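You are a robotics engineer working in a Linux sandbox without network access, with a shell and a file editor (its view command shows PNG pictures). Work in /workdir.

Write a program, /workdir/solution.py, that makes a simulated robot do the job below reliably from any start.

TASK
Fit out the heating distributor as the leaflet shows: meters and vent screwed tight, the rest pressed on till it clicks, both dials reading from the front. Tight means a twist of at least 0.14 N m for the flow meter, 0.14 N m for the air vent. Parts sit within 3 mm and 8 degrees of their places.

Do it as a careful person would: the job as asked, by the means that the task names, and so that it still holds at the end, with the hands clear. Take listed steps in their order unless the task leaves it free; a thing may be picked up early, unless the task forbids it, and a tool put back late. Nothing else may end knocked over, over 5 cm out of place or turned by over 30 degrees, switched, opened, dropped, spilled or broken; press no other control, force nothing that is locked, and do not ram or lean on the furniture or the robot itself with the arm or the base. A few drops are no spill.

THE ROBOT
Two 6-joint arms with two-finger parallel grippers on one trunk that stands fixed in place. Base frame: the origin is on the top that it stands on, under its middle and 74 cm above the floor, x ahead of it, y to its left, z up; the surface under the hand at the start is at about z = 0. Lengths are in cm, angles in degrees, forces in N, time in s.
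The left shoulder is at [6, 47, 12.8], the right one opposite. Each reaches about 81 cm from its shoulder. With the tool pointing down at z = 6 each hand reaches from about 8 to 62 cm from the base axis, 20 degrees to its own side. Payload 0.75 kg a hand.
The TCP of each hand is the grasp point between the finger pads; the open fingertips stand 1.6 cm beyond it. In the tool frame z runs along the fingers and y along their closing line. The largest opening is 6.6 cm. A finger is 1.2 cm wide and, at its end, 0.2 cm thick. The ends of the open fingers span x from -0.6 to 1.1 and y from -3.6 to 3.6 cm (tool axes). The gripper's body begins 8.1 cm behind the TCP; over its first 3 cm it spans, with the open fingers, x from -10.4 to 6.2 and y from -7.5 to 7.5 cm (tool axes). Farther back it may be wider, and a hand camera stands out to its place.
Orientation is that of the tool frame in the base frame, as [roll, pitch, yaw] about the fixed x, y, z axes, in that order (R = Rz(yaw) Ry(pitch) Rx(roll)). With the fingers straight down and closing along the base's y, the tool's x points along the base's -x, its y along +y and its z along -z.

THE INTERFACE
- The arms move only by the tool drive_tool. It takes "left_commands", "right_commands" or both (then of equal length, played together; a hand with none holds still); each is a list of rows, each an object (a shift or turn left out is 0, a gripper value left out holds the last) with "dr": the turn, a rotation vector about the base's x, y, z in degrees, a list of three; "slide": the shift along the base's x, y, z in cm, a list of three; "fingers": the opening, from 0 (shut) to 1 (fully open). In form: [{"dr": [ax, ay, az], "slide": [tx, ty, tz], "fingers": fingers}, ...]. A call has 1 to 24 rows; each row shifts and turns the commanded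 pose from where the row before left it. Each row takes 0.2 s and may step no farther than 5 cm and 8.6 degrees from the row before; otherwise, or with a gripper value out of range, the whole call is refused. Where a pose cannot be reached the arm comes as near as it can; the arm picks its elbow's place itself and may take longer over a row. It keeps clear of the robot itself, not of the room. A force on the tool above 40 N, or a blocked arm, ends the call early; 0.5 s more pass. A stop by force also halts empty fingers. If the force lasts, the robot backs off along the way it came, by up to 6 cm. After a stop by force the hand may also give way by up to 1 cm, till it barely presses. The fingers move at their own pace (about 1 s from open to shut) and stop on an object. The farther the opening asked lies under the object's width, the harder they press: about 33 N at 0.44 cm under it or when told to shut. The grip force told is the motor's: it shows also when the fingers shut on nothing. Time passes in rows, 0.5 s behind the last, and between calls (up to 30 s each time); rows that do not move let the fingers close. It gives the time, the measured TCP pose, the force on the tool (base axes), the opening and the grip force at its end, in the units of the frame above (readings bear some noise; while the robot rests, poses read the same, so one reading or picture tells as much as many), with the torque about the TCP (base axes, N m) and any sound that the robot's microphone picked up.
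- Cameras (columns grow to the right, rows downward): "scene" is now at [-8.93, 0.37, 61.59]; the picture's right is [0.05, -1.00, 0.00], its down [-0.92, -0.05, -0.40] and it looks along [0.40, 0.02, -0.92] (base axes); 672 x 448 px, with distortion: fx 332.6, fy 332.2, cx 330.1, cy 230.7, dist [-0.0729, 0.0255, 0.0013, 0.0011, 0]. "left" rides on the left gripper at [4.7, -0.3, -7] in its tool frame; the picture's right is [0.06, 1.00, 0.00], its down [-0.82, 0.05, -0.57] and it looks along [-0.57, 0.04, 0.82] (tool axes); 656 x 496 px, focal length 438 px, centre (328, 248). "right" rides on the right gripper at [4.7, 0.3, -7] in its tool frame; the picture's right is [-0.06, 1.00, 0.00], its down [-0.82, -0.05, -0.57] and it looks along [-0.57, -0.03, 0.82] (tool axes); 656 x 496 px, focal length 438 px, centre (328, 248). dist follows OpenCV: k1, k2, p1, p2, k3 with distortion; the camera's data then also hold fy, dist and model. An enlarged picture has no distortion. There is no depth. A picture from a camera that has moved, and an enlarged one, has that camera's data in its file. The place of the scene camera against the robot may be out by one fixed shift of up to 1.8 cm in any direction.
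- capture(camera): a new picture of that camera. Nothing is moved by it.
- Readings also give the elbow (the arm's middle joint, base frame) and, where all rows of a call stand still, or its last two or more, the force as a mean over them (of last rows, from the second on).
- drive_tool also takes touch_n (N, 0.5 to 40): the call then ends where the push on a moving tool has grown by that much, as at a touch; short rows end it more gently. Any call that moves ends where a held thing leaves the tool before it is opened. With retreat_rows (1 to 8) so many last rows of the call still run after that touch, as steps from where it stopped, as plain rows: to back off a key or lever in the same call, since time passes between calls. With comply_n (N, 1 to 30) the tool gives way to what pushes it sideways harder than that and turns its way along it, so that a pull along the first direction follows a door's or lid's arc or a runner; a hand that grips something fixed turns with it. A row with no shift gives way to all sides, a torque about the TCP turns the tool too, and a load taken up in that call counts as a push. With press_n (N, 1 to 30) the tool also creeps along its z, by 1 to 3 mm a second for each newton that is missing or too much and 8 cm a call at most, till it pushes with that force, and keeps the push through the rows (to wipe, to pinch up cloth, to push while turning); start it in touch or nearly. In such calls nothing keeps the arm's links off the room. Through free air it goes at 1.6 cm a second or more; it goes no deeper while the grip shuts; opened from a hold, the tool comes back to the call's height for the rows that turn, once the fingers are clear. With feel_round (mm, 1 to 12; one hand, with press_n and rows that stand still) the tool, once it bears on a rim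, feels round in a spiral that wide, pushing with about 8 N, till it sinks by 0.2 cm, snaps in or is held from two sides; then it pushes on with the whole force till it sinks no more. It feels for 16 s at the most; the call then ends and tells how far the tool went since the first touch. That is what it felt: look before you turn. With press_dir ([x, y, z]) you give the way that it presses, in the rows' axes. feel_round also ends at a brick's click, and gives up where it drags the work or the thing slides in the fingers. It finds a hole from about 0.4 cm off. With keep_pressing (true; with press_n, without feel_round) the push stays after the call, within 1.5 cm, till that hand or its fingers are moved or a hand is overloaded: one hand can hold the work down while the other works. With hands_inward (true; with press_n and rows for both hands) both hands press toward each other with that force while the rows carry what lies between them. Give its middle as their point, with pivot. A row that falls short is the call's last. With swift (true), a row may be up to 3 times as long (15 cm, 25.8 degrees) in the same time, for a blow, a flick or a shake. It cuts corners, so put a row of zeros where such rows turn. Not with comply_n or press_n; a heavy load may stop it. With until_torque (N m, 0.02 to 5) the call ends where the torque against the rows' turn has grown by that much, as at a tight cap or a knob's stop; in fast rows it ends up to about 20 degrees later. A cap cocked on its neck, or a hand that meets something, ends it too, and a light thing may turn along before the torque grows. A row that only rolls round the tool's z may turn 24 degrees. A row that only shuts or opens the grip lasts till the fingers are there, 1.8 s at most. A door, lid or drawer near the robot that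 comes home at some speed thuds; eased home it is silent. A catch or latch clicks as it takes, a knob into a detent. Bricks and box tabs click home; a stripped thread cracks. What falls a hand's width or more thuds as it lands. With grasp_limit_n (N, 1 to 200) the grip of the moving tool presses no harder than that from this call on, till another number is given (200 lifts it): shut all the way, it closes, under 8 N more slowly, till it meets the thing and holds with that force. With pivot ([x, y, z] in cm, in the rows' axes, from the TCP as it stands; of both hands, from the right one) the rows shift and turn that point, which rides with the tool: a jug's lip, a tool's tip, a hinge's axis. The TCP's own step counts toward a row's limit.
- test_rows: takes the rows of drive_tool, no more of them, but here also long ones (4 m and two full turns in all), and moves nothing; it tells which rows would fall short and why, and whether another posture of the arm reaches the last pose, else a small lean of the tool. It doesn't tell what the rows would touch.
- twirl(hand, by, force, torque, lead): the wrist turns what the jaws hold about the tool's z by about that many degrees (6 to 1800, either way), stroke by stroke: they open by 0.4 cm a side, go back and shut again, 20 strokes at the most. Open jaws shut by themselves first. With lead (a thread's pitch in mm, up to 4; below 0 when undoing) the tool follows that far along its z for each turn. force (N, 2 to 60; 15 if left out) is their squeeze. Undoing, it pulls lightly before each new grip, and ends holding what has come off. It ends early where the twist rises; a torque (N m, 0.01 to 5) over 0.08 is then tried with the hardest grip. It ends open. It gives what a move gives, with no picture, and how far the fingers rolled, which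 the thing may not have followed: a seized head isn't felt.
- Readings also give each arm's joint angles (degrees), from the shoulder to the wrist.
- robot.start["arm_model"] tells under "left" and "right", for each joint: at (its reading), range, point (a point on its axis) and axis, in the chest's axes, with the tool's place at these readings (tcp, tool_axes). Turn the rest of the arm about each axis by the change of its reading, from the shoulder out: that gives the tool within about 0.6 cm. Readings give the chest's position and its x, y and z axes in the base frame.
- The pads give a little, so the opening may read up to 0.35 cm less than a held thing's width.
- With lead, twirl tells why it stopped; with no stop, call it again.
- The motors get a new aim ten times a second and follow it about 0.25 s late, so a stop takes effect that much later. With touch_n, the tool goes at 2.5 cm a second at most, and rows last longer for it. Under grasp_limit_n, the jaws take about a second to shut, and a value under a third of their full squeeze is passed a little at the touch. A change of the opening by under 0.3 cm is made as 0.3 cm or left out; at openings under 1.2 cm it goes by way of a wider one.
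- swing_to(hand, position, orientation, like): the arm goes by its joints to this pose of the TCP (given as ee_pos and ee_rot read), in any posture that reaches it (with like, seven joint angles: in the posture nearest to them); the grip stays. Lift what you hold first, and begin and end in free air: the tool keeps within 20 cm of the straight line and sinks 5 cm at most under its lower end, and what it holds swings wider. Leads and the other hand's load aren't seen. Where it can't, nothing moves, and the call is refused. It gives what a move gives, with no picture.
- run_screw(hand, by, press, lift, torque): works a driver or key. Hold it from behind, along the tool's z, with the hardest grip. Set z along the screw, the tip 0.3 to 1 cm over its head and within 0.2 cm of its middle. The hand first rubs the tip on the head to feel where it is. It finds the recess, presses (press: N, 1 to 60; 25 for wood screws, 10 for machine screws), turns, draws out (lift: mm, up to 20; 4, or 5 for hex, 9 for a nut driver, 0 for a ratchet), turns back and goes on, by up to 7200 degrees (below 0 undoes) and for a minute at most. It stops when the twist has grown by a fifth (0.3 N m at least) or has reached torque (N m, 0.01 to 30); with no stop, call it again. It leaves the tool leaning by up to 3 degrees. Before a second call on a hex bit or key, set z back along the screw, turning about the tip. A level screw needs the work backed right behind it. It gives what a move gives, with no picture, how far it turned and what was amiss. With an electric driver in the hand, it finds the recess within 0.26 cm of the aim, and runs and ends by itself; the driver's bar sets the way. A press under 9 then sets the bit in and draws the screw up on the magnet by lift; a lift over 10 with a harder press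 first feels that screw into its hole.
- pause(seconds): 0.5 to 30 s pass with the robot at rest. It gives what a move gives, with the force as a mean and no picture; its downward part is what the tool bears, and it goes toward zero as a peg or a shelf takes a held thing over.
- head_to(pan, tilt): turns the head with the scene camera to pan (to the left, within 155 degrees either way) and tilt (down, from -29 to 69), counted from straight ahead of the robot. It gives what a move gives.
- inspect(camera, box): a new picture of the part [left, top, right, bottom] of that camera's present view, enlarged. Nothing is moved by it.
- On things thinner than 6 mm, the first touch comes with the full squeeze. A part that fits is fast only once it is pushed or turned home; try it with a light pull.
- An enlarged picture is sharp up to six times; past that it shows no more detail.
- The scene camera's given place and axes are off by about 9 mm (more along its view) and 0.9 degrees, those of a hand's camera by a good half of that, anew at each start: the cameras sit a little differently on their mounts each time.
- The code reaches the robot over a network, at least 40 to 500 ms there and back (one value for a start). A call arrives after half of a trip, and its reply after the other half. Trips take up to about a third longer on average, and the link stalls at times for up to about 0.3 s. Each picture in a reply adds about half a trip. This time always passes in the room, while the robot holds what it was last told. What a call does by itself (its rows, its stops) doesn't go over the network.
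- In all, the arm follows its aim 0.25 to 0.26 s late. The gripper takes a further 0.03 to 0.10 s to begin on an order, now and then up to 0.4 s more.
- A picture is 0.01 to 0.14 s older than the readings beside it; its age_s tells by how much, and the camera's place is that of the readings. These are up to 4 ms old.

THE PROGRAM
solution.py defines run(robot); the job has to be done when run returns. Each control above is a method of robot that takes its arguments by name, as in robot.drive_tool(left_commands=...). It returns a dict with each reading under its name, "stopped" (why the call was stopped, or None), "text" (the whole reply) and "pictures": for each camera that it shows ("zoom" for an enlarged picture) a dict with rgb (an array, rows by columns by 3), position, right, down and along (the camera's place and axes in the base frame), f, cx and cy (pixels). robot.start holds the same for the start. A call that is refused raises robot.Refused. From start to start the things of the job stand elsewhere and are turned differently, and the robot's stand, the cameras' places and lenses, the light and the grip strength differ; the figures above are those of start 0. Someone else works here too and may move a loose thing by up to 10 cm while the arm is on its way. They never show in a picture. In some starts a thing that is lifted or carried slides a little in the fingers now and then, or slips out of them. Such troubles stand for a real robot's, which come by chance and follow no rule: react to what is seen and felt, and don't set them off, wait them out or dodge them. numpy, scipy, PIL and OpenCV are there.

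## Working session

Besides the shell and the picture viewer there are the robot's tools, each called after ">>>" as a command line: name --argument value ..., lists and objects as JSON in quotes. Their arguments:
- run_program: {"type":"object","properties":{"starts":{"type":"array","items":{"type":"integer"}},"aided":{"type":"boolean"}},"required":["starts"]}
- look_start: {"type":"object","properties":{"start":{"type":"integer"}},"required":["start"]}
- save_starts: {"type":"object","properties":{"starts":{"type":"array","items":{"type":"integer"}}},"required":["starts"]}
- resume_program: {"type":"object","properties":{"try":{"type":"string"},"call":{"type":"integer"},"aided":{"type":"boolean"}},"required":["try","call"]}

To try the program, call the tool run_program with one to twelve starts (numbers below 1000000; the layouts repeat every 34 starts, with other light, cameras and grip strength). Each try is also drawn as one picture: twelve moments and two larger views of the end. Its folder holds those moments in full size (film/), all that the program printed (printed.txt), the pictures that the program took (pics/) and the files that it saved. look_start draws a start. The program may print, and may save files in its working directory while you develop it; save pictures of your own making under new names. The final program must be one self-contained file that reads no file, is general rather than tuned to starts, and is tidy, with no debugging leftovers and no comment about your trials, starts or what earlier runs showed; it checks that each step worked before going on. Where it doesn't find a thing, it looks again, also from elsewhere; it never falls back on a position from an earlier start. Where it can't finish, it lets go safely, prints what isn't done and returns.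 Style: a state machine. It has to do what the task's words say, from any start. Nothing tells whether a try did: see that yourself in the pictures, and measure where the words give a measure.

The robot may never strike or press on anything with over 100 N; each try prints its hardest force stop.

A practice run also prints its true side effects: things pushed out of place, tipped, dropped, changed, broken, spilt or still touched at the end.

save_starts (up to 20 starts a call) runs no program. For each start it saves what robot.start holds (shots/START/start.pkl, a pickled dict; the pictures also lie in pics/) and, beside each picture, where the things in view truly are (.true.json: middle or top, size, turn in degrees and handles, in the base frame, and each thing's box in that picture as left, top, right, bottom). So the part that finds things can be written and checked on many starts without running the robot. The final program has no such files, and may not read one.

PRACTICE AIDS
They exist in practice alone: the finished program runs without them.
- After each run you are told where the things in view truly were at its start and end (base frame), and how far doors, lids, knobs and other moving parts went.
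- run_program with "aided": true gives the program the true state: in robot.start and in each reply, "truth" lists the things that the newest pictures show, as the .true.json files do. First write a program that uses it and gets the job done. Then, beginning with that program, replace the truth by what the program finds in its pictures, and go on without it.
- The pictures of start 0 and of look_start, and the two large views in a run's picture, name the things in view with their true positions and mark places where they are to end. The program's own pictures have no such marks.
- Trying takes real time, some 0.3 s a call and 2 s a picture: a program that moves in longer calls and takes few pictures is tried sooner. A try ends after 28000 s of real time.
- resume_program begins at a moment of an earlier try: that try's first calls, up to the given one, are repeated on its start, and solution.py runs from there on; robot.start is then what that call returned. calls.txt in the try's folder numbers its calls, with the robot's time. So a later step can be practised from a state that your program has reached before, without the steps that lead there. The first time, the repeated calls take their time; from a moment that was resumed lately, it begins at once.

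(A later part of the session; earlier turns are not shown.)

```bash
cd /workdir && cat src/i_job*
```

```text
# ------------------------------------------------------------------- the job

PARKED = {hand: pose((26, SHOULDER[hand][1], 26)) @ POINTING_DOWN for hand in HANDS}
FIRM_GRIP, LIGHT_GRIP = 200, 7      # N
SCREW_GRIP = 16                     # N; this grip slips at a twist that is tight but safe
TIGHT = 0.185                       # N m as read: the 0.14 asked for, and the wrist's own friction
LEAD, THREAD = 0.15 / 360, 1080     # cm for each degree, and degrees until a thread is home
PECKS = [(0, 0, 0)] * 3 + [0.09 * about(2, spin)[:3, 0] for spin in (0, 180, 90, 270)]
MOST_SETBACKS = 14
# Where each hand looks when a part is missing: a point on its own side, and the spin and the lean of the hand.
TOUR = (((46, 44), 0, 0), ((47, 26), 0, 0), ((43, 7), 0, 0), ((24, 8), 0, 0), ((10, 22), 0, 0), ((28, 30), 0, 0),
        ((30, 52), 0, 0), ((47, 44), 160, 0), ((49, 24), 160, -12), ((48, 9), 160, -22), ((30, 30), 160, 0))


class Job:
    """The state machine. Each state is a method that returns the next one."""

    def __init__(self, robot):
        self.robot = robot
        self.calibration = Calibration(robot.start)
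        self.world = World(self.calibration)
        self.arms = {hand: Arm(robot, hand, self.calibration) for hand in HANDS}
        self.arm = self.arms["left"]        # the one at work; the other is parked
        self.task = None                    # the kind and the seat that are being worked on
        self.plan = self.part = self.stance = None
        self.grasp = None                   # the tool's pose in the frame of the part that it holds
        self.stroke = None                  # the grasp and the run of spins that a part is turned with
        self.setbacks = Counter()
        self.searched = set()               # the kinds that the whole table has been searched for

    def run(self):
        state = self.get_bearings
        while state:
            try:
                self.heed_pops()
                state = state()
            except (Mishap, self.robot.Refused) as mishap:
                state = self.after(state, mishap)

    def after(self, state, mishap):
        print(f"{state.__name__}: {mishap}")
        self.setbacks[self.task] += 1
        if self.setbacks[self.task] > MOST_SETBACKS + 4:
            return self.report if state == self.finish else self.finish
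        if self.stance and self.stance.tool is not None:
            self.world.shunned.append(self.stance.tool)
        if self.task is None:
            return self.get_bearings
        return self.come_away if isinstance(mishap, Missed) else self.recover

    def heed_pops(self):
        """What has popped off under the hand is no longer home."""
        clipped = [part for part in self.world.parts if part.home and part.kind not in THREADED]
        if self.arm.clicks < 0 and clipped:
            min(clipped, key=lambda part: length((self.world.pose_of(part) - self.arm.tool)[:2, 3])).home = False
        self.arm.clicks = max(self.arm.clicks, 0)

    # ---- means

    def travel(self, goal, opening=None):
        """Takes the hand and what it holds over everything else to a pose."""
        points = [BODY_POINTS, finger_points(max(self.arm.opening, opening or 0))[::2]]
        if self.grasp is not None:
            points.append(place(inverse(self.grasp), self.part.kind.solid.skin(1.0)))
        terrain = self.world.terrain([self.part] if self.grasp is not None else [])
        self.arm.follow(way(self.arm.hand, self.arm.joints, goal, np.vstack(points), terrain), opening)

    def park(self):
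        if self.arm.miss(PARKED[self.arm.hand]) > 4:
            self.travel(PARKED[self.arm.hand])

    def use(self, hand):
        if hand != self.arm.hand:
            self.park()
            self.arm = self.arms[hand]

    def look(self):
        view = self.arm.look()
        self.follow_part()
        self.world.prepare(view)
        return view

    def scene(self, pan=0):
        """A sharp view of the whole table from the head."""
        self.robot.head_to(pan=pan, tilt=62)
        whole = self.robot.capture(camera="scene")["pictures"]["scene"]
        tiles = [self.robot.inspect(camera="scene", box=[left, top, left + 224, top + 149])["pictures"]["zoom"]
                 for top in (80, 229) for left in (0, 224, 448)]
        return self.calibration.view(mosaic(whole, tiles), "scene", camera_pose(whole))

    def survey(self):
        """Takes stock of the whole table from the head."""
        self.park()
        view = self.scene()
        if not self.world.prepare(view):
            self.calibration.loosen(DISTRIBUTOR, 2)
            self.world.prepare(view)
        self.world.survey(view)

    def is_holding(self):
        return self.grasp is not None and self.arm.opening > 0.35

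    def check_hold(self, view, slack):
        """Sees how the part lies in the fingers, and tells whether that shows. It may have slid by `slack` cm."""
        arm, part = self.arm, self.part
        if not self.is_holding():
            raise Mishap(f"the {part.kind.name} isn't between the fingers")
        frame = self.world.spot_held(view, part, arm.tool, self.grasp, slack)
        if frame is not None:
            self.grasp = squared_up(inverse(frame) @ arm.tool)
            self.follow_part()
        return frame is not None

    def follow_part(self):
        if self.grasp is not None and self.part.seat is None:
            self.part.pose = self.arm.tool @ inverse(self.grasp)

    def close_on(self, goal, frame, force):
        """Takes hold of the part, whose pose is `frame`, with the tool at the goal."""
        arm = self.arm
        if arm.miss(goal) > 1:
            arm.glide(backed_off(goal, 0.9))
            arm.glide(goal, pace=0.4)
        arm.settle(goal, 0.6, 1)
        if arm.miss(goal) > 0.6:
            raise Mishap("something is in the fingers' way")
        arm.settle(goal, 0.13)
        tool = arm.tool
        arm.fingers(0, grasp_limit_n=force)
        if not -0.45 < arm.opening - 2 * self.part.kind.radius < 0.15:
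            raise Missed(f"the fingers didn't close on the {self.part.kind.name}")
        self.grasp = squared_up(inverse(frame) @ tool)
        if self.part.seat is None:
            self.grasp[1, 3] = 0

    def draw_off(self, goal, frame):
        """Lifts the part from its seat, with a grip too light to pull what is under it along if that will do."""
        arm, part = self.arm, self.part
        self.close_on(goal, frame, LIGHT_GRIP * (1 + part.tugs))
        part.seat, part.tugs = None, part.tugs + 1
        arm.glide(shifted(arm.tool, (part.kind.mouth + 0.4) * Z), pace=0.15, free=False)
        self.check_hold(self.look(), 0.5)
        if self.world.seat_at(part.kind, part.pose)[1] < part.kind.mouth:
            raise Mishap(f"the {part.kind.name} sticks on its seat")
        part.balked, part.tugs, self.grasp[1, 3] = False, 0, 0
        arm.fingers(0, grasp_limit_n=FIRM_GRIP)

    def let_go(self, seat=None):
        """Opens the hand, backs off and looks."""
        arm, part = self.arm, self.part
        frame, part.seat = arm.tool @ inverse(self.grasp), seat
        part.pose = tidied(part.kind, frame) if seat is None else inverse(self.world.distributor) @ frame
        if seat is not None:
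            part.pose[2, 3] -= min(rise_of(part), 0)
        self.grasp = None
        arm.fingers(self.stance.opening)
        arm.glide(backed_off(arm.tool, 1.5), backed_off(arm.tool, STAND_OFF))
        return self.look()

    def back_off(self):
        """Opens the empty hand and draws it back from the part."""
        if self.part in self.world.parts:
            self.arm.fingers(max(self.arm.opening, 2 * self.part.kind.radius + 0.8))
            self.arm.glide(backed_off(self.arm.tool, 5), pace=0.5)

    def over_seat(self, rise):
        """The tool's pose with the held part square over its seat, spun as the stance has it."""
        seat = self.plan.seat
        spin = bearing(seat[:3, :3].T @ self.stance.tool[:3, 1]) - 90
        return seat @ pose(Z * rise) @ about(2, spin) @ self.grasp

    def offset(self):
        """Where the held part is, as seen from its seat."""
        return (inverse(self.plan.seat) @ self.arm.tool @ inverse(self.grasp))[:3, 3]

    def bear_down(self, goal, forces, enough):
        """Pushes on the part over its seat, harder and harder, until that is enough."""
        for force in forces:
            if not enough():
                with suppress(Overload):
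                    self.arm.push(goal, -force * Z, place(self.plan.seat, self.part.kind.grip.height * Z))

    def check_seated(self, view):
        """Looks at a part that was let go on its seat, and tells whether it may still be about."""
        seen = self.world.spot(view, self.part, SEATED, afresh=True)
        self.setbacks[self.task] += self.part.seat is None
        return seen or not self.world.is_gone(view, self.part)

    def come_to(self, tool):
        """Hovers over the seated part and looks at it. Gives the view if the part is in its seat."""
        self.travel(backed_off(tool, STAND_OFF - 2), self.stance.opening)
        view = self.look()
        return view if self.check_seated(view) and self.part.seat is not None else None

    def sweep(self, frame, grasp, start, end, lead=0.0, **options):
        """Spins the hand about a part's axis."""
        spins = line(start, end, 7.4)[1:]
        self.arm.follow([joints_toward(self.arm.hand, frame @ pose(Z * lead * (spin - start)) @ about(2, spin) @ grasp)
                         for spin in spins], **options)

    def misturn(self, view):
        """By how much the seated dial has to be turned to read from the front, or None."""
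        frame = faced(view, self.part.kind, self.world.pose_of(self.part))
        return None if frame is None else wrap(bearing(self.plan.seat[:3, 0]) - bearing(frame[:3, 0]))

    def open_tasks(self):
        """The seats that are to be filled next: those of the first kind in the leaflet that has any left."""
        world = self.world
        tasks = [(kind, index) for kind in KINDS for index in range(len(kind.seats))
                 if world.is_ready(kind, index) and not world.is_home(kind, index)
                 and self.setbacks[kind, index] <= MOST_SETBACKS]
        return [task for task in tasks if task[0] is tasks[0][0]]

    def next_task(self, tasks, stray):
        """For a stray part the seat that it has been tried in least; else the one farthest from the supply."""
        world = self.world
        if stray:
            free = [task for task in tasks if task[0] is stray.kind and world.seated(*task) in (None, stray)]
            return min(free, key=lambda task: stray.refused.count(task[1]), default=(stray.kind, stray.seat))
        if self.task in tasks:
            return self.task
        supply = SHOULDER["left" if sum(part.pose[1, 3] for part in world.loose(tasks[0][0])) > 0 else "right"]
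        return max(tasks, key=lambda task: length(world.seat(*task)[:3, 3] - supply))

    # ---- states

    def get_bearings(self):
        """Finds the furniture and the parts, and learns the errors of cameras and joints."""
        world = self.world
        for hand, arm in self.arms.items():
            self.calibration.see_fingers(self.robot.start["pictures"][hand], hand)
            arm.follow([joints_for(hand, PARKED[hand])])
        for pan in (0, 12, -12):
            scene = self.scene(pan)
            if world.find_sites(scene):
                break
        else:
            print("The distributor can't be found.")
            return self.report
        world.survey(scene)
        for hand, side in zip(HANDS, (1, -1)):
            self.use(hand)
            middle = world.distributor[:3, 3] + 8 * Z
            for shift, distance, spin, lean in (((0, 5), 25, 0, 10), ((0, 7), 20, 45, 0), ((-2, 3), 20, -40, 20)):
                self.travel(looking_at(hand, middle + (shift[0], side * shift[1], 0), distance, spin, lean))
                world.learn_sites(self.arm.look())
            self.travel(looking_at(hand, (30, side * 32, 1), 32))
            world.learn_sites(self.arm.look())
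        scene.camera = self.calibration.camera(*scene.source)
        world.learn_sites(scene)
        world.find_leaflet(scene)
        world.parts.clear()
        world.survey(scene)
        return self.choose

    def choose(self):
        """Takes up the next seat in the leaflet's order, and the part that is easiest to bring there."""
        world = self.world
        for arm in self.arms.values():
            arm.clicks = 0
        tasks, stray = self.open_tasks(), next(filter(world.is_astray, world.parts), None)
        if not tasks and not stray:
            return self.finish
        self.task = kind, index = self.next_task(tasks, stray)
        seated = None if stray else world.seated(kind, index)
        parts = [stray or seated] if stray or seated else world.loose(kind)
        if not parts or not (stray or seated) and world.missing(kind) > 0 and kind not in self.searched:
            return self.search
        self.plan = Plan(world, kind, index, fetch=not seated)
        stances = {part: self.plan.best_pick(part, self.arms) for part in parts}
        self.part = min(parts, key=lambda part: min(stances[part].cost, 99) - part.trust - world.urgency(part)
                        + world.mismatch(part, index))
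        self.stance = stances[self.part]
        if np.isinf(self.stance.cost):
            return self.make_room
        if not seated:
            return self.approach
        return self.turn if seated.kind in TURNED else self.press_on_top

    def search(self):
        """Looks for the missing parts from the head, and then with the hands from all over the table."""
        world, kind = self.world, self.task[0]
        self.survey()
        sides = list(zip(HANDS, (1, -1)))[::1 if kind in (METER, *HOOPS) else -1]
        for (hand, side), ((x, y), spin, lean) in itertools.product(sides, TOUR):
            if world.missing(kind) <= 0:
                return self.choose
            self.use(hand)
            self.travel(looking_at(hand, (x, side * y, 1), 30, side * spin, lean), FULL_OPENING)
            world.fill_in(self.look())
        self.searched.add(kind)
        if not world.loose(kind):
            world.blanks.clear()
            self.setbacks[self.task] += 5
        return self.choose

    def make_room(self):
        """Looks closely at a part that the hands can't get at, and takes up a loose one that lies in the way."""
        world, part = self.world, self.part
        self.setbacks[self.task] += 2
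        middle = world.middle_of(part)
        self.use(min(HANDS, key=lambda hand: length(middle - SHOULDER[hand])))
        self.travel(looking_at(self.arm.hand, middle, 24, 50 * np.sin(self.setbacks[self.task])), FULL_OPENING)
        view = self.look()
        if not world.spot(view, part, ROUGHLY, afresh=True):
            return self.lost
        world.check_neighbours(view, part)
        if np.isinf(self.plan.best_pick(part, self.arms).cost):
            for other in world.neighbours(part, 9):
                plan = Plan(world, other.kind, 0, fetch=True, aside=True)
                stance = plan.best_pick(other, self.arms)
                if np.isfinite(stance.cost):
                    self.plan, self.part, self.stance = plan, other, stance
                    return self.approach
        return self.choose

    def approach(self):
        """Hovers over the part and looks at it from near by."""
        for _ in range(3):
            self.use(self.stance.hand)
            self.travel(backed_off(self.stance.tool, STAND_OFF), self.stance.opening)
            view = self.look()
            if not self.world.spot(view, self.part, ROUGHLY, afresh=True):
                return self.lost
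            self.world.check_neighbours(view, self.part)
            self.stance = self.plan.best_pick(self.part, self.arms)
            if np.isinf(self.stance.cost):
                break
            if self.stance.hand == self.arm.hand and self.arm.miss(backed_off(self.stance.tool, STAND_OFF)) < 2:
                return self.pick
        raise Mishap(f"no way to take hold of this {self.part.kind.name}")

    def lost(self):
        """Gives up a part that isn't where it was thought to be, and looks for it near by and from the head."""
        world, kind = self.world, self.part.kind
        world.forget(self.part)
        self.part = None
        self.setbacks[self.task] += 0.7
        world.fill_in(self.look())
        if world.missing(kind) > 0:
            self.survey()
        return self.choose

    def pick(self):
        arm, world, part = self.arm, self.world, self.part
        before = world.grasp_frame(part)
        arm.glide(backed_off(self.stance.tool, STAND_OFF - 1), backed_off(self.stance.tool, 3),
                  opening=self.stance.opening)
        if not world.spot(self.look(), part, NEARLY):
            raise Mishap(f"the {part.kind.name} isn't where it was")
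        frame, grip = world.grasp_frame(part), part.kind.grip.height * Z
        change = pose(place(frame, grip), turn_between(before[:3, 2], frame[:3, 2])) @ pose(-place(before, grip))
        if part.seat is None:
            self.close_on(change @ self.stance.tool, frame, FIRM_GRIP)
        else:
            self.draw_off(change @ self.stance.tool, frame)
        arm.glide(shifted(arm.tool, max(3, part.kind.entry - 1) * Z), pace=0.5)
        self.check_hold(self.look(), 0.2)
        return self.carry

    def carry(self):
        """Brings the held part over its seat, or over a place on the table to take it anew from."""
        kind, seen = self.part.kind, True
        allowed = self.task in self.open_tasks() and not self.plan.aside
        for attempt in range(4):
            stance, is_seat = self.plan.best_drop(self.part, self.arm, self.grasp, allowed)
            if np.isinf(stance.cost):
                break
            self.stance, over = stance, shifted(stance.tool, Z * (kind.entry + 1.5 if is_seat else 2.5))
            if attempt and self.arm.miss(over) < 1.5:
                if is_seat and not seen and self.setbacks[self.task] < 3:
                    break
                return self.perch if is_seat else self.set_down
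            self.travel(over)
            seen = self.check_hold(self.look(), 0.35)
        return self.put_away

    def put_away(self):
        """Brings a part that can't go on as it is held over some bare place."""
        self.setbacks[self.task] += 1
        self.stance = self.plan.any_drop(self.part, self.arm, self.grasp)
        self.travel(shifted(self.stance.tool, 2.5 * Z))
        return self.set_down

    def set_down(self):
        goal = self.stance.tool
        self.arm.glide(shifted(goal, 0.6 * Z))
        self.arm.settle(shifted(goal, 0.5 * Z), 0.2, 2)
        self.arm.glide(shifted(goal, -0.2 * Z), pace=0.2, free=False)
        self.setbacks[self.task] += 0.6
        return self.choose if self.world.spot(self.let_go(), self.part, ROUGHLY, afresh=True) else self.lost

    def perch(self):
        """Lowers the held part into its seat, lifting it and aiming again if it lands on the rim."""
        arm, kind = self.arm, self.part.kind
        if self.offset()[2] > kind.entry:
            arm.settle(self.over_seat(kind.entry + 0.6), 0.25, upright=0.4)
        for aside in PECKS:
            arm.glide(shifted(self.over_seat(kind.mouth + 0.45), aside))
            self.check_hold(self.look(), 0.15)
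            if arm.clicks < 0:
                raise Mishap(f"something has popped off under the {kind.name}")
            arm.settle(shifted(self.over_seat(kind.mouth + 0.3), aside), 0.08, upright=0.35)
            with suppress(Overload):
                arm.glide(shifted(self.over_seat(kind.mouth - 0.65), aside), pace=0.2, free=False)
                if self.offset()[2] < kind.mouth - (0.05 if kind.tread else 0.2):
                    arm.glide(self.over_seat(kind.perch - 0.55), pace=0.2, free=False)
                    self.bear_down(self.over_seat(kind.perch - 0.3), (2, 4, 7, 11) if kind.tread else (2, 4),
                                   lambda: self.offset()[2] < kind.perch)
            if self.offset()[2] < kind.perch:
                self.check_hold(self.look(), 0.15)
                if self.offset()[2] < kind.perch + 0.15 or arm.clicked:
                    break
        else:
            raise Mishap(f"the {kind.name} doesn't go into its seat")
        if arm.clicked and kind.tread or self.plan.finishing[arm.hand][nearest_lean(self.grasp)] < self.plan.regrasp:
            return self.press
        return self.choose if self.check_seated(self.let_go(self.plan.index)) else self.lost

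    def press(self):
        """Pushes the held part straight down until it clicks, as hard as the grip allows."""
        arm = self.arm
        self.bear_down(self.over_seat(0.05), (6, 11, 16, 19), lambda: arm.clicked or self.offset()[2] < -0.25)
        if self.offset()[2] > self.part.kind.mouth:
            raise Mishap(f"the {self.part.kind.name} has come out of its seat")
        return self.pressed(self.let_go(self.plan.index))

    def press_on_top(self):
        """Pushes a part that rests in its seat home with the fingertips."""
        part, kind = self.part, self.part.kind
        self.use(self.stance.hand)
        arm = self.arm
        if not self.come_to(shifted(on_top(kind, self.plan.seat, self.stance.tool), rise_of(part) * Z)):
            return self.lost if part.seat is not None else self.choose
        goal = on_top(kind, self.plan.seat, self.stance.tool)
        rise = max(rise_of(part), 0) + kind.radius * np.sin(np.radians(angle(part.pose[:3, 2], Z)))
        over = shifted(goal, max(rise + 0.5, kind.mouth + 0.4 - kind.tread[1]) * Z)
        for _ in range(3):
            arm.glide(shifted(over, 0.5 * Z), opening=2 * kind.tread[0])
            arm.settle(over, 0.12, upright=0.4)
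            arm.glide(shifted(goal, -0.2 * Z), pace=0.2, free=False)
            if arm.tool[2, 3] - goal[2, 3] < rise + 0.55:
                break
        self.bear_down(goal, range(12, 33 if part.seat in part.refused else 25, 4), lambda: arm.clicked)
        if not arm.clicked:
            part.balked, part.refused = True, (*part.refused, part.seat)
        arm.glide(shifted(arm.tool, Z), backed_off(goal, STAND_OFF), pace=0.5)
        arm.fingers(self.stance.opening)
        part.pose = pose(kind.seats[part.seat])
        return self.pressed(self.look())

    def pressed(self, view):
        """A part is home if it has clicked and isn't seen to stand proud."""
        part, seen = self.part, self.check_seated(view)
        part.home = self.arm.clicked and part.seat is not None and rise_of(part) < 0.45
        if not part.home:
            self.setbacks[self.task] += 1.5
        return self.choose if seen or part.home else self.lost

    def turn(self):
        """Prepares to turn a part that rests in its seat."""
        hand, grasp, spins, opening = self.plan.best_stroke(self.part)
        self.use(hand)
        self.stroke = grasp, spins
        self.stance = Stance(0, hand, self.world.grasp_frame(self.part) @ about(2, spins[0]) @ grasp, opening)
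        return self.screw if self.part.kind in THREADED else self.face

    def screw(self):
        """Screws the part in stroke by stroke, until the fingers slip on it at a tight twist."""
        arm, part, (grasp, spins) = self.arm, self.part, self.stroke
        if not self.come_to(self.stance.tool):
            return self.lost if part.seat is not None else self.choose
        rise, tight = np.clip(rise_of(part), 0, part.kind.perch), 0
        while tight < 2:
            if part.turned > 2.5 * THREAD:
                part.turned = 0
                raise Mishap(f"the {part.kind.name} doesn't get tight")
            frame, spin = self.plan.seat @ pose(Z * rise), spins[0]
            self.close_on(frame @ about(2, spin) @ grasp, frame, SCREW_GRIP + 4 * (part.turned > 1.4 * THREAD))
            held = about(2, -spin) @ inverse(frame) @ arm.tool
            while spin > spins[-1] and tight < 2:
                step = min(12 if tight else 30 if part.turned > THREAD - 130 else 80, spin - spins[-1])
                self.sweep(self.plan.seat @ pose(Z * (rise - 0.1)), held, spin, spin - step, LEAD, free=False)
                spin, rise, part.turned = spin - step, max(rise - LEAD * step, 0), part.turned + step
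                tight = tight + 1 if arm.torque[2] > TIGHT else 0
            if tight < 2:
                self.grasp = None
                arm.fingers(self.stance.opening)
                self.sweep(self.plan.seat @ pose(Z * rise), grasp, spin, spins[0])
                self.look()
        self.check_seated(self.let_go(part.seat))
        part.home = part.seat is not None and rise_of(part) < (0.45 if part.turned > 0.7 * THREAD else 0.3)
        if not part.home:
            raise Mishap(f"the {part.kind.name} is tight but not home")
        return self.choose

    def face(self):
        """Turns a dial in its socket until it reads from the front, and keeps hold of it."""
        arm, part, (grasp, spins) = self.arm, self.part, self.stroke
        middle, half = spins.mean(), np.ptp(spins) / 2
        spin = middle
        for _ in range(6):
            view = self.come_to(self.world.grasp_frame(part) @ about(2, spin) @ grasp)
            if not view:
                return self.lost if part.seat is not None else self.choose
            wrong = self.misturn(view)
            if wrong is None:
                spin = middle + half * (0.6 if spin <= middle else -0.6)
                continue
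            step = np.clip(wrong, -2 * half, 2 * half)
            start = np.clip(middle - step / 2, middle - half, middle + half)
            frame = self.world.grasp_frame(part)
            self.sweep(frame, backed_off(grasp, STAND_OFF - 2), spin, start)
            self.close_on(frame @ about(2, start) @ grasp, frame, FIRM_GRIP)
            held, spin = about(2, -start) @ inverse(frame) @ arm.tool, start + step
            self.sweep(frame, held, start, spin, free=False)
            part.pose = inverse(self.world.distributor) @ arm.tool @ inverse(self.grasp)
            wrong = self.misturn(self.look())
            if wrong is not None and abs(wrong) < 12:
                self.stance = self.stance._replace(tool=frame @ about(2, spin + wrong) @ held)
                return self.press
            self.let_go(part.seat)
        part.balked = True
        raise Mishap(f"the {part.kind.name} can't be turned to the front")

    def recover(self):
        """Gets the hand clear after a mishap, and takes stock."""
        arm, part = self.arm, self.part
        if not self.is_holding():
            dropped, self.grasp = self.grasp is not None and part.seat is None, None
            self.back_off()
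            if dropped:
                return self.lost
            if self.setbacks[self.task] > 4:
                self.survey()
            return self.choose
        self.check_hold(self.look(), 0.5)
        frame = arm.tool @ inverse(self.grasp)
        seat, rise = self.world.seat_at(part.kind, frame)
        if rise < (part.kind.mouth if part.balked else part.kind.perch + 0.15):
            view = self.let_go(seat)
            return self.pressed(view) if part.kind.tread else self.choose
        part.pose, part.seat, part.balked = frame, None, False
        arm.glide(shifted(arm.tool, Z * max(1, part.kind.entry + 1 - rise)), pace=0.5)
        self.check_hold(self.look(), 0.5)
        return self.carry if self.setbacks[self.task] % 4 < 3 else self.put_away

    def come_away(self):
        """Backs off from a part that the fingers have missed, and looks whether it is there."""
        self.back_off()
        return self.choose if self.world.spot(self.look(), self.part, ROUGHLY, afresh=True) else self.lost

    def finish(self):
        """Sets down what is still held and takes both hands clear."""
        if self.is_holding():
            if self.part.seat is None:
                self.put_away()
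                self.arm.glide(self.stance.tool, pace=0.2, free=False)
            self.let_go(self.part.seat)
        self.park()
        return self.report

    def report(self):
        undone = [f"{kind.name} {index + 1}" for kind in KINDS for index in range(len(kind.seats))
                  if not self.world.is_home(kind, index)]
        print("Not done: " + ", ".join(undone) if undone else "The distributor is fitted out.")


def run(robot):
    Job(robot).run()
```

```bash
cd /workdir && cat src/g_world.py src/e_arm.py
```

```text
# ----------------------------------------------------------------- the world

# How far a part may be from where it is thought to be, as shifts and turns.
ROUGHLY, NEARLY = [0.6, 0.6, 0.2, 6, 6, 6], [0.2, 0.2, 0.12, 3, 3, 3]
SEATED, COCKED = [0.15, 0.15, 0.3, 4, 4, 4], [0.3, 0.3, 0.8, 10, 10, 4]


@dataclass(eq=False)
class Part:
    kind: Kind
    pose: np.ndarray        # in the base frame; on a seat, in the distributor's frame
    trust: float = 0.0
    seat: int = None
    home: bool = False
    turned: float = 0.0     # how far it has been screwed in
    refused: tuple = ()     # the seats where it didn't click, once for each time
    balked: bool = False    # whether it still sits in the last of them
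    tugs: int = 0           # how often it has stuck there when it was to be lifted
    first_x: float = 0.0    # how far ahead it lay when it was first seen


def rise_of(part):
    """How far a seated part is over home."""
    return part.pose[2, 3] - part.kind.seats[part.seat][2]


def sits(part):
    """Whether a part is on its seat, if only cocked, rather than beside it or tipped over."""
    kind = part.kind
    aside = length((place(part.pose, kind.solid.middle) - kind.seats[part.seat])[:2])
    upright = angle(part.pose[:3, 2], Z) < (35 if kind.tread else 14)
    return aside < 0.8 and upright and rise_of(part) < kind.mouth + (0.9 if kind in HOOPS else 0.1)


def tidied(kind, frame):
    """A part's pose with y level. Hoops are the same either way up, and what nearly stands, stands."""
    axis = frame[:3, 2] * (-1 if kind in HOOPS and frame[2, 2] < 0 else 1)
    tilt = angle(axis, Z)
    tilt = 0 if tilt < 3 else 180 if tilt > 177 else tilt
    return pose(place(frame, kind.solid.middle)) @ about(2, bearing(axis)) @ about(1, tilt) @ pose(-kind.solid.middle)


class World:
    """Where things are, as far as the cameras have told."""

    def __init__(self, calibration):
        self.calibration = calibration
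        self.parts = []
        self.gone = []          # parts that weren't found again
        self.blanks = []        # kinds and places where a near look found nothing
        self.shunned = []       # tool poses at which something went wrong
        self.leaflet = self.distributor = self.bench = self.ground = None

    def find_sites(self, view):
        """Finds the bench and the distributor in a scene view, and tells whether both are there."""
        balance(view, pose((32, 0, 0)), [])
        bench, bench_score = find_site(view, BENCH_MARKS, np.arange(-30, 31, 1.5))
        balance(view, bench, [])
        distributor, score = find_site(view, DISTRIBUTOR_MARKS, np.arange(0, 360, 3))
        if bench_score < 0.08 or score < 0.4:
            return False
        self.calibration.set_site(BENCH, bench, 2)
        self.calibration.set_site(DISTRIBUTOR, distributor, 2)
        found = self.learn_sites(view)
        self.find_leaflet(view)
        return found

    def learn_sites(self, view):
        found = self.calibration.see(view, DISTRIBUTOR)
        self.calibration.see(view, BENCH, [Body(DISTRIBUTOR, self.calibration.site(DISTRIBUTOR))])
        self.distributor, self.bench = self.calibration.site(DISTRIBUTOR), self.calibration.site(BENCH)
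        self.ground = Terrain([Body(block, self.bench) for block in BENCH.blocks])
        return found is not None

    def find_leaflet(self, view):
        guess, _ = find_site(view, LEAFLET_MARKS, [bearing(self.bench[:3, 0])])
        prior = certainty([0.4, 0.4, 0.01, 0.05, 0.05, 0.1])
        self.leaflet = view.locate(LEAFLET_EDGES, guess, prior, self.occluders()).pose

    def seat(self, kind, index):
        return self.distributor @ pose(kind.seats[index])

    def seat_at(self, kind, frame):
        """The seat on whose axis a part at this pose is, and how far over home; else None and no end."""
        offsets = place(inverse(self.distributor), frame[:3, 3]) - kind.seats
        index = int(length(offsets[:, :2]).argmin())
        return (index, offsets[index, 2]) if length(offsets[index, :2]) < 0.8 else (None, np.inf)

    def pose_of(self, part):
        return part.pose if part.seat is None else self.distributor @ part.pose

    def middle_of(self, part):
        return place(self.pose_of(part), part.kind.solid.middle)

    def grasp_frame(self, part):
        """The pose to grasp a part at: square on its seat, or else no lower than on the ground."""
        if part.seat is not None:
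            return self.seat(part.kind, part.seat) @ pose(Z * np.clip(rise_of(part), 0, part.kind.entry))
        holes = place(self.bench, np.reshape(part.kind.holes, (-1, 3)))
        if np.any(length(holes - part.pose[:3, 3]) < 0.9):
            return part.pose
        sunk = -self.ground.headroom(place(part.pose, part.kind.solid.skin(0.5)), -0.4)
        return shifted(part.pose, Z * np.clip(sunk, 0, 0.25))

    def loose(self, kind):
        return [part for part in self.parts if part.kind is kind and part.seat is None]

    def seated(self, kind, index):
        return next((part for part in self.parts if part.kind is kind and part.seat == index), None)

    def is_home(self, kind, index):
        return any(part.home for part in self.parts if part.kind is kind and part.seat == index)

    def is_ready(self, kind, index):
        return kind not in RESTS_ON or self.is_home(RESTS_ON[kind], index)

    def is_astray(self, part):
        """Whether a part sits where it has just failed to click, or on one that has come loose."""
        sits = part.seat is not None and not part.home
        return sits and (part.balked or not self.is_ready(part.kind, part.seat))

    def mismatch(self, part, index):
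        """How unlikely a loose part is to click in a seat.

        The heads look alike, but each clicks on one valve only. They are tried in the order in which they lay.
        """
        if part.kind is not ACTUATOR:
            return 0
        before = sum(other.first_x > part.first_x for other in self.loose(ACTUATOR))
        turn_of_seat = sum(not self.seated(ACTUATOR, other) for other in range(index))
        return 30 * abs(before - turn_of_seat) + 120 * part.refused.count(index)

    def urgency(self, part):
        """A part that lies near the seats gets harder to reach as they fill."""
        seats = place(self.distributor, part.kind.seats)
        return 8 * ramp(length((seats - self.middle_of(part))[:, :2]).min(), 14, 10)

    def neighbours(self, part, reach):
        """The loose parts round this one, the nearest first."""
        apart = {other: length(self.middle_of(other) - self.middle_of(part))
                 for other in self.parts if other.seat is None and other is not part}
        return sorted((other for other in apart if apart[other] < reach), key=apart.get)

    def bodies_of(self, parts, but=()):
        return [Body(part.kind.solid, self.pose_of(part)) for part in parts if part not in but]

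    def fixtures(self):
        return [Body(DISTRIBUTOR, self.distributor), *(Body(block, self.distributor) for block in DISTRIBUTOR_FEET),
                *(Body(block, np.eye(4)) for block in STANDS)]

    def bodies(self, but=()):
        """Everything that stands on the bench and the table."""
        return [*self.fixtures(), Body(LEAFLET, self.leaflet), *self.bodies_of(self.parts, but)]

    def terrain(self, but=()):
        return Terrain([*self.fixtures(), Body(POST, np.eye(4)), *(Body(step, self.leaflet) for step in LEAFLET_STEPS),
                        *(Body(block, self.bench) for block in BENCH.blocks), *self.bodies_of(self.parts, but)])

    def occluders(self, but=()):
        return [Body(DISTRIBUTOR, self.distributor), *(Body(block, self.bench) for block in BENCH.blocks),
                *self.bodies_of(self.parts, but)]

    def prepare(self, view):
        """Balances a view's colours and learns where the distributor is now, if that shows."""
        balance(view, self.bench, self.bodies())
        self.calibration.loosen(DISTRIBUTOR, 0.12)
        fit = self.calibration.see(view, DISTRIBUTOR, self.bodies_of(self.parts))
        if fit:
            self.distributor = self.calibration.site(DISTRIBUTOR) if view.source[0] == "scene" else fit.pose
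        return fit

    def track(self, view, part, frame, spread, axes=np.eye(3), pivot=None):
        """Fits a part near a pose. It may have shifted along the axes and turned about the pivot, or its middle."""
        others, solid = self.occluders([part]), part.kind.solid
        pivot = place(frame, solid.middle) if pivot is None else pivot
        fit = view.locate(solid, frame, certainty(spread, axes, pivot - frame[:3, 3]), others)
        return judged(view, part.kind, fit, others, in_front=True)

    def spot(self, view, part, spread, afresh=False):
        """Looks for a part near its place and takes over what is seen; `afresh`, however it may be turned."""
        frame = self.pose_of(part)
        found = [self.track(view, part, frame, spread)]
        if afresh and part.seat is None:
            fresh = sight(view, part.kind, self.middle_of(part), self.bench, self.ground, self.bodies([part]))
            found += [self.track(view, part, fresh.pose, NEARLY)] if fresh else []
        elif afresh and not (recognisable(found[0]) and found[0].support > 0.6):
            tilts = [np.eye(4), *(pose(0.5 * Z) @ about(2, way) @ about(1, 22) for way in range(0, 360, 72))]
            found += [self.track(view, part, frame @ tilt, COCKED) for tilt in tilts]
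        best = max(filter(recognisable, found), key=merit, default=None)
        if best:
            part.pose, part.trust = inverse(self.distributor) @ best.pose, quality(best) + 0.3
            if part.seat is None or not sits(part):
                part.pose, part.seat, part.balked = tidied(part.kind, best.pose), None, False
        return best is not None

    def spot_held(self, view, part, tool, grasp, slack):
        """The pose of a part in the fingers, or None. It may have slid by about `slack` cm, or swung."""
        def seen(swing, spread):
            frame = tool @ pose(Z) @ about(1, swing) @ pose(-Z) @ inverse(grasp)
            return self.track(view, part, frame, [spread, 0.04, spread, 1, min(18 * spread, 9), 1],
                              tool[:3, :3], place(tool, Z))

        def likeness(sighting):
            return sighting.support + 0.2 * (sighting.agreement + sighting.share)

        best = seen(0, slack)
        if best.support < 0.68:
            other = max((seen(swing, 0.7) for swing in (0, 14, -14, 30, -30)), key=likeness)
            best = other if likeness(other) > likeness(best) + 0.05 else best
        return best.pose if recognisable(best) or best.support > 0.55 and best.share > 0.2 else None

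    def forget(self, part):
        self.parts.remove(part)
        self.gone.append(part)
        self.blanks.append((part.kind, self.middle_of(part)))

    def is_gone(self, view, part):
        """Whether the part's place shows clearly, and without it."""
        fit = Fit(self.pose_of(part), 1.0, 0, None)
        sighting = judged(view, part.kind, fit, self.occluders([part]), in_front=True)
        return sighting.share > 0.6 and sighting.agreement < 0.35

    def missing(self, kind):
        return len(kind.seats) - sum(part.kind is kind for part in self.parts)

    def check_neighbours(self, view, part):
        """Brings the loose parts round this one up to date, and notices ones that were hidden."""
        for other in self.neighbours(part, 12):
            if not self.spot(view, other, ROUGHLY) and self.is_gone(view, other):
                self.forget(other)
        self.fill_in(view)

    def admit(self, part):
        """Takes in a part that has been seen, unless near looks have shown that place to be empty."""
        middle = self.middle_of(part)
        part.trust -= 0.3 * sum(kind is part.kind and length(point - middle) < 1.5 for kind, point in self.blanks)
        if part.trust > 1.15:
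            self.parts.append(part)
            former = next((old for old in reversed(self.gone) if old.kind is part.kind), None)
            part.first_x, part.refused = (former.first_x, former.refused) if former else (middle[0], ())
            self.gone = [old for old in self.gone if old is not former]

    def check_seats(self, view):
        """Notices parts that have fallen into seats, or that were given up there too soon."""
        for kind, index in {(part.kind, index) for part in self.gone for index in range(len(part.kind.seats))}:
            if self.missing(kind) > 0 and self.is_ready(kind, index) and not self.seated(kind, index):
                sighting = self.track(view, Part(kind, None), self.seat(kind, index) @ pose(0.3 * Z), SEATED)
                if believable(sighting) and sighting.agreement > 0.6:
                    self.admit(Part(kind, inverse(self.distributor) @ sighting.pose, quality(sighting) + 0.2, index))

    def fill_in(self, view):
        """Looks for the parts that are missing, leaving the known ones as they are."""
        self.check_seats(view)
        for found in find_parts(view, [kind for kind in KINDS if self.missing(kind) > 0],
                                self.bench, self.ground, self.bodies()):
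            if self.missing(found.kind) > 0 and not self.twin_of(found):
                self.admit(Part(found.kind, tidied(found.kind, found.pose), quality(found)))

    def twin_of(self, sighting):
        middle = place(sighting.pose, sighting.kind.solid.middle)
        return next((part for part in self.loose(sighting.kind) if length(self.middle_of(part) - middle) < 2), None)

    def survey(self, view):
        """Brings all the loose parts up to date with a view of the whole table."""
        loose, fresh = [part for part in self.parts if part.seat is None], []
        self.check_seats(view)
        for found in find_parts(view, KINDS, self.bench, self.ground, self.bodies(loose)):
            twin = self.twin_of(found)
            if twin in loose:
                loose.remove(twin)
                if twin.trust < quality(found) + 0.1 or not self.spot(view, twin, NEARLY):
                    twin.pose, twin.trust = tidied(found.kind, found.pose), quality(found)
            else:
                fresh.append(Part(found.kind, tidied(found.kind, found.pose), quality(found)))
        for part in loose:
            if self.is_gone(view, part):
                self.parts.remove(part)
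                self.gone.append(part)
        for part in fresh:
            self.admit(part)
        for kind in KINDS:
            for part in sorted(self.loose(kind), key=lambda part: part.trust)[:max(-self.missing(kind), 0)]:
                self.parts.remove(part)


# ------------------------------------------------------------------- the arm

STIFFNESS = np.radians([43, 265, 227, 10.4, 37, 10.4]) * 100    # N cm per degree of each joint
HAND_WEIGHT = 6.5
ROW_SHIFT, ROW_TURN, CALL_ROWS = 4.0, 8.3, 24


class Mishap(Exception):
    """A step didn't go as it should."""


class Missed(Mishap):
    """The fingers shut on something else than the part, or on nothing."""


class Overload(Mishap):
    """The robot stopped a move because of the force on the tool."""


def joint_loads(hand, joints, force, point):
    """The torque in N cm that each joint needs for the tool to put a force on a point."""
    slopes = jacobian(hand, joints)
    return np.degrees(slopes[:3].T @ force) + slopes[3:].T @ np.cross(point - tool_at(hand, joints)[:3, 3], force)


def lag(hand, joints, ways):
    """By how much the command leads each joint when that last moved this way (-1 to 1)."""
    elbow, wrist, tool = links(hand, joints)
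    out, hand_middle = about(2, joints[0])[:3, 0], wrist[:3, 3] * 0.55 + tool[:3, 3] * 0.45
    masses = ((0.8, SHOULDER[hand] * 0.3 + elbow[:3, 3] * 0.7), (0.75, (elbow + wrist)[:3, 3] / 2), (0.7, hand_middle))
    load = sum(0.0981 * mass * (centre - SHOULDER[hand]) @ out for mass, centre in masses)
    sag = wrist[:3, :2].T @ np.cross(hand_middle - wrist[:3, 3], HAND_WEIGHT * Z) / STIFFNESS[3:5]
    middle = np.array([0, -0.17 * load, -0.43, *sag, 0])
    return middle + ways * np.array([0.13, 0.52 + 0.097 * load, 0.42, 0.15, 0.21, 0.14])


class Arm:
    """Moves one arm in true joint angles, allowing for its offsets, sag and friction."""

    def __init__(self, robot, hand, calibration):
        self.robot, self.hand, self.calibration = robot, hand, calibration
        self.clicks = 0     # things heard to snap on, less things heard to pop off
        self.adrift = False     # whether the robot has changed the commanded pose since the last free move
        self.note(robot.start)
        self.command = tool_at(hand, self.read + lag(hand, self.read, np.zeros(6)))

    def note(self, reply):
        self.read = joints_for(self.hand, read_pose(reply, self.hand))
        self.opening, self.torque = reply[self.hand + "_width"], np.array(reply[self.hand + "_torque"])
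        self.listen(reply)

    def listen(self, reply):
        heard = str(reply.get("heard"))
        self.clicks += heard.count("snap") - heard.count("pop")

    @property
    def clicked(self):
        return self.clicks > 0

    @property
    def joints(self):
        return self.read + self.calibration.offsets(self.hand)

    @property
    def tool(self):
        return tool_at(self.hand, self.joints)

    def drive(self, commands, opening=None, then=(), **options):
        """Leads the command through these poses; `then` are further rows."""
        commands = list(commands)
        while commands:
            rows, command = [], self.command
            while commands and len(rows) < CALL_ROWS - len(then):
                twist = twist_to(command, commands[0])
                count = int(max(length(twist[:3]) / ROW_SHIFT, length(twist[3:]) / ROW_TURN)) + 1
                rows.append({"slide": (twist[:3] / count).tolist(), "dr": (twist[3:] / count).tolist()})
                command = commands.pop(0) if count == 1 else nudged(command, twist / count)
            if opening is not None:
                rows[0]["fingers"] = min(opening / FULL_OPENING, 1.0)
            rows += [] if commands else then
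            reply = self.robot.drive_tool(**{self.hand + "_commands": rows}, **options)
            self.note(reply)
            reset = reply["stopped"] or "commanded pose is now" in reply["text"]
            self.command = tool_at(self.hand, self.read) if reset else command
            self.adrift |= bool(reset)
            if reply["stopped"]:
                raise (Overload if "force" in reply["stopped"] else Mishap)(reply["stopped"])

    def follow(self, path, opening=None, pace=1.0, free=True):
        """Runs through true joint angles. In `free` air it learns from where the arm comes to rest."""
        path = np.vstack([self.joints, path]) - self.calibration.offsets(self.hand)
        commands = []
        for a, b in zip(path, path[1:]):
            ways = np.clip((b - a) / 0.08, -1, 1)
            trail = tool_at(self.hand, np.linspace(a, b, 5))
            twists = np.array([twist_to(p, q) for p, q in zip(trail, trail[1:])])
            count = max(length(twists[:, :3]).sum() / ROW_SHIFT, length(twists[:, 3:]).sum() / ROW_TURN) / pace
            stops = np.linspace(a, b, int(1.1 * count) + 2)[1:]
            commands += [tool_at(self.hand, stop + lag(self.hand, stop, ways)) for stop in stops]
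        self.drive(commands, opening)
        if free:
            gain = 1.0 if self.adrift else np.interp(np.ptp(path, axis=0).max(), (2, 12), (0.4, 0.8))
            error = np.clip(self.read - path[-1], -2, 2) * (np.abs(path[-1] - path[-2]) > 0.12)
            self.adrift = False
            self.command = tool_at(self.hand, joints_for(self.hand, self.command) + gain * error)

    def glide(self, *goals, **options):
        """Moves the tool along straight lines through true poses."""
        legs = zip((self.tool, *goals), goals)
        self.follow([joints for start, goal in legs for joints in straight(self.hand, start, goal)], **options)

    def miss(self, goal, upright=1.0):
        """How far the tool is from a pose, a degree counting as a millimetre and height by a factor."""
        twist = twist_to(self.tool, within_reach(self.hand, goal))
        return max(length(twist[:3] * [1, 1, upright]), length(twist[3:]) / 10)

    def settle(self, goal, tolerance, tries=3, upright=1.0):
        for _ in range(tries):
            if self.miss(goal, upright) > tolerance:
                self.glide(goal)

    def push(self, goal, force, point):
        """Holds the tool at a pose while it puts a force on a point, winding the joints up to match."""
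        joints = joints_for(self.hand, goal) - self.calibration.offsets(self.hand)
        wind = joint_loads(self.hand, joints, force, point) / STIFFNESS
        self.drive([tool_at(self.hand, joints + wind + lag(self.hand, joints, np.clip(wind / 0.2, -1, 1)))])

    def fingers(self, opening, **options):
        """Opens or shuts the hand, with the arm slack where it stands."""
        slack = tool_at(self.hand, self.read + lag(self.hand, self.read, np.zeros(6)))
        self.drive([slack], then=[{"fingers": min(opening / FULL_OPENING, 1.0)}], **options)

    def look(self):
        reply = self.robot.capture(camera=self.hand)
        self.listen(reply)
        return self.calibration.view(reply["pictures"][self.hand], self.hand, self.read, self.opening)
```

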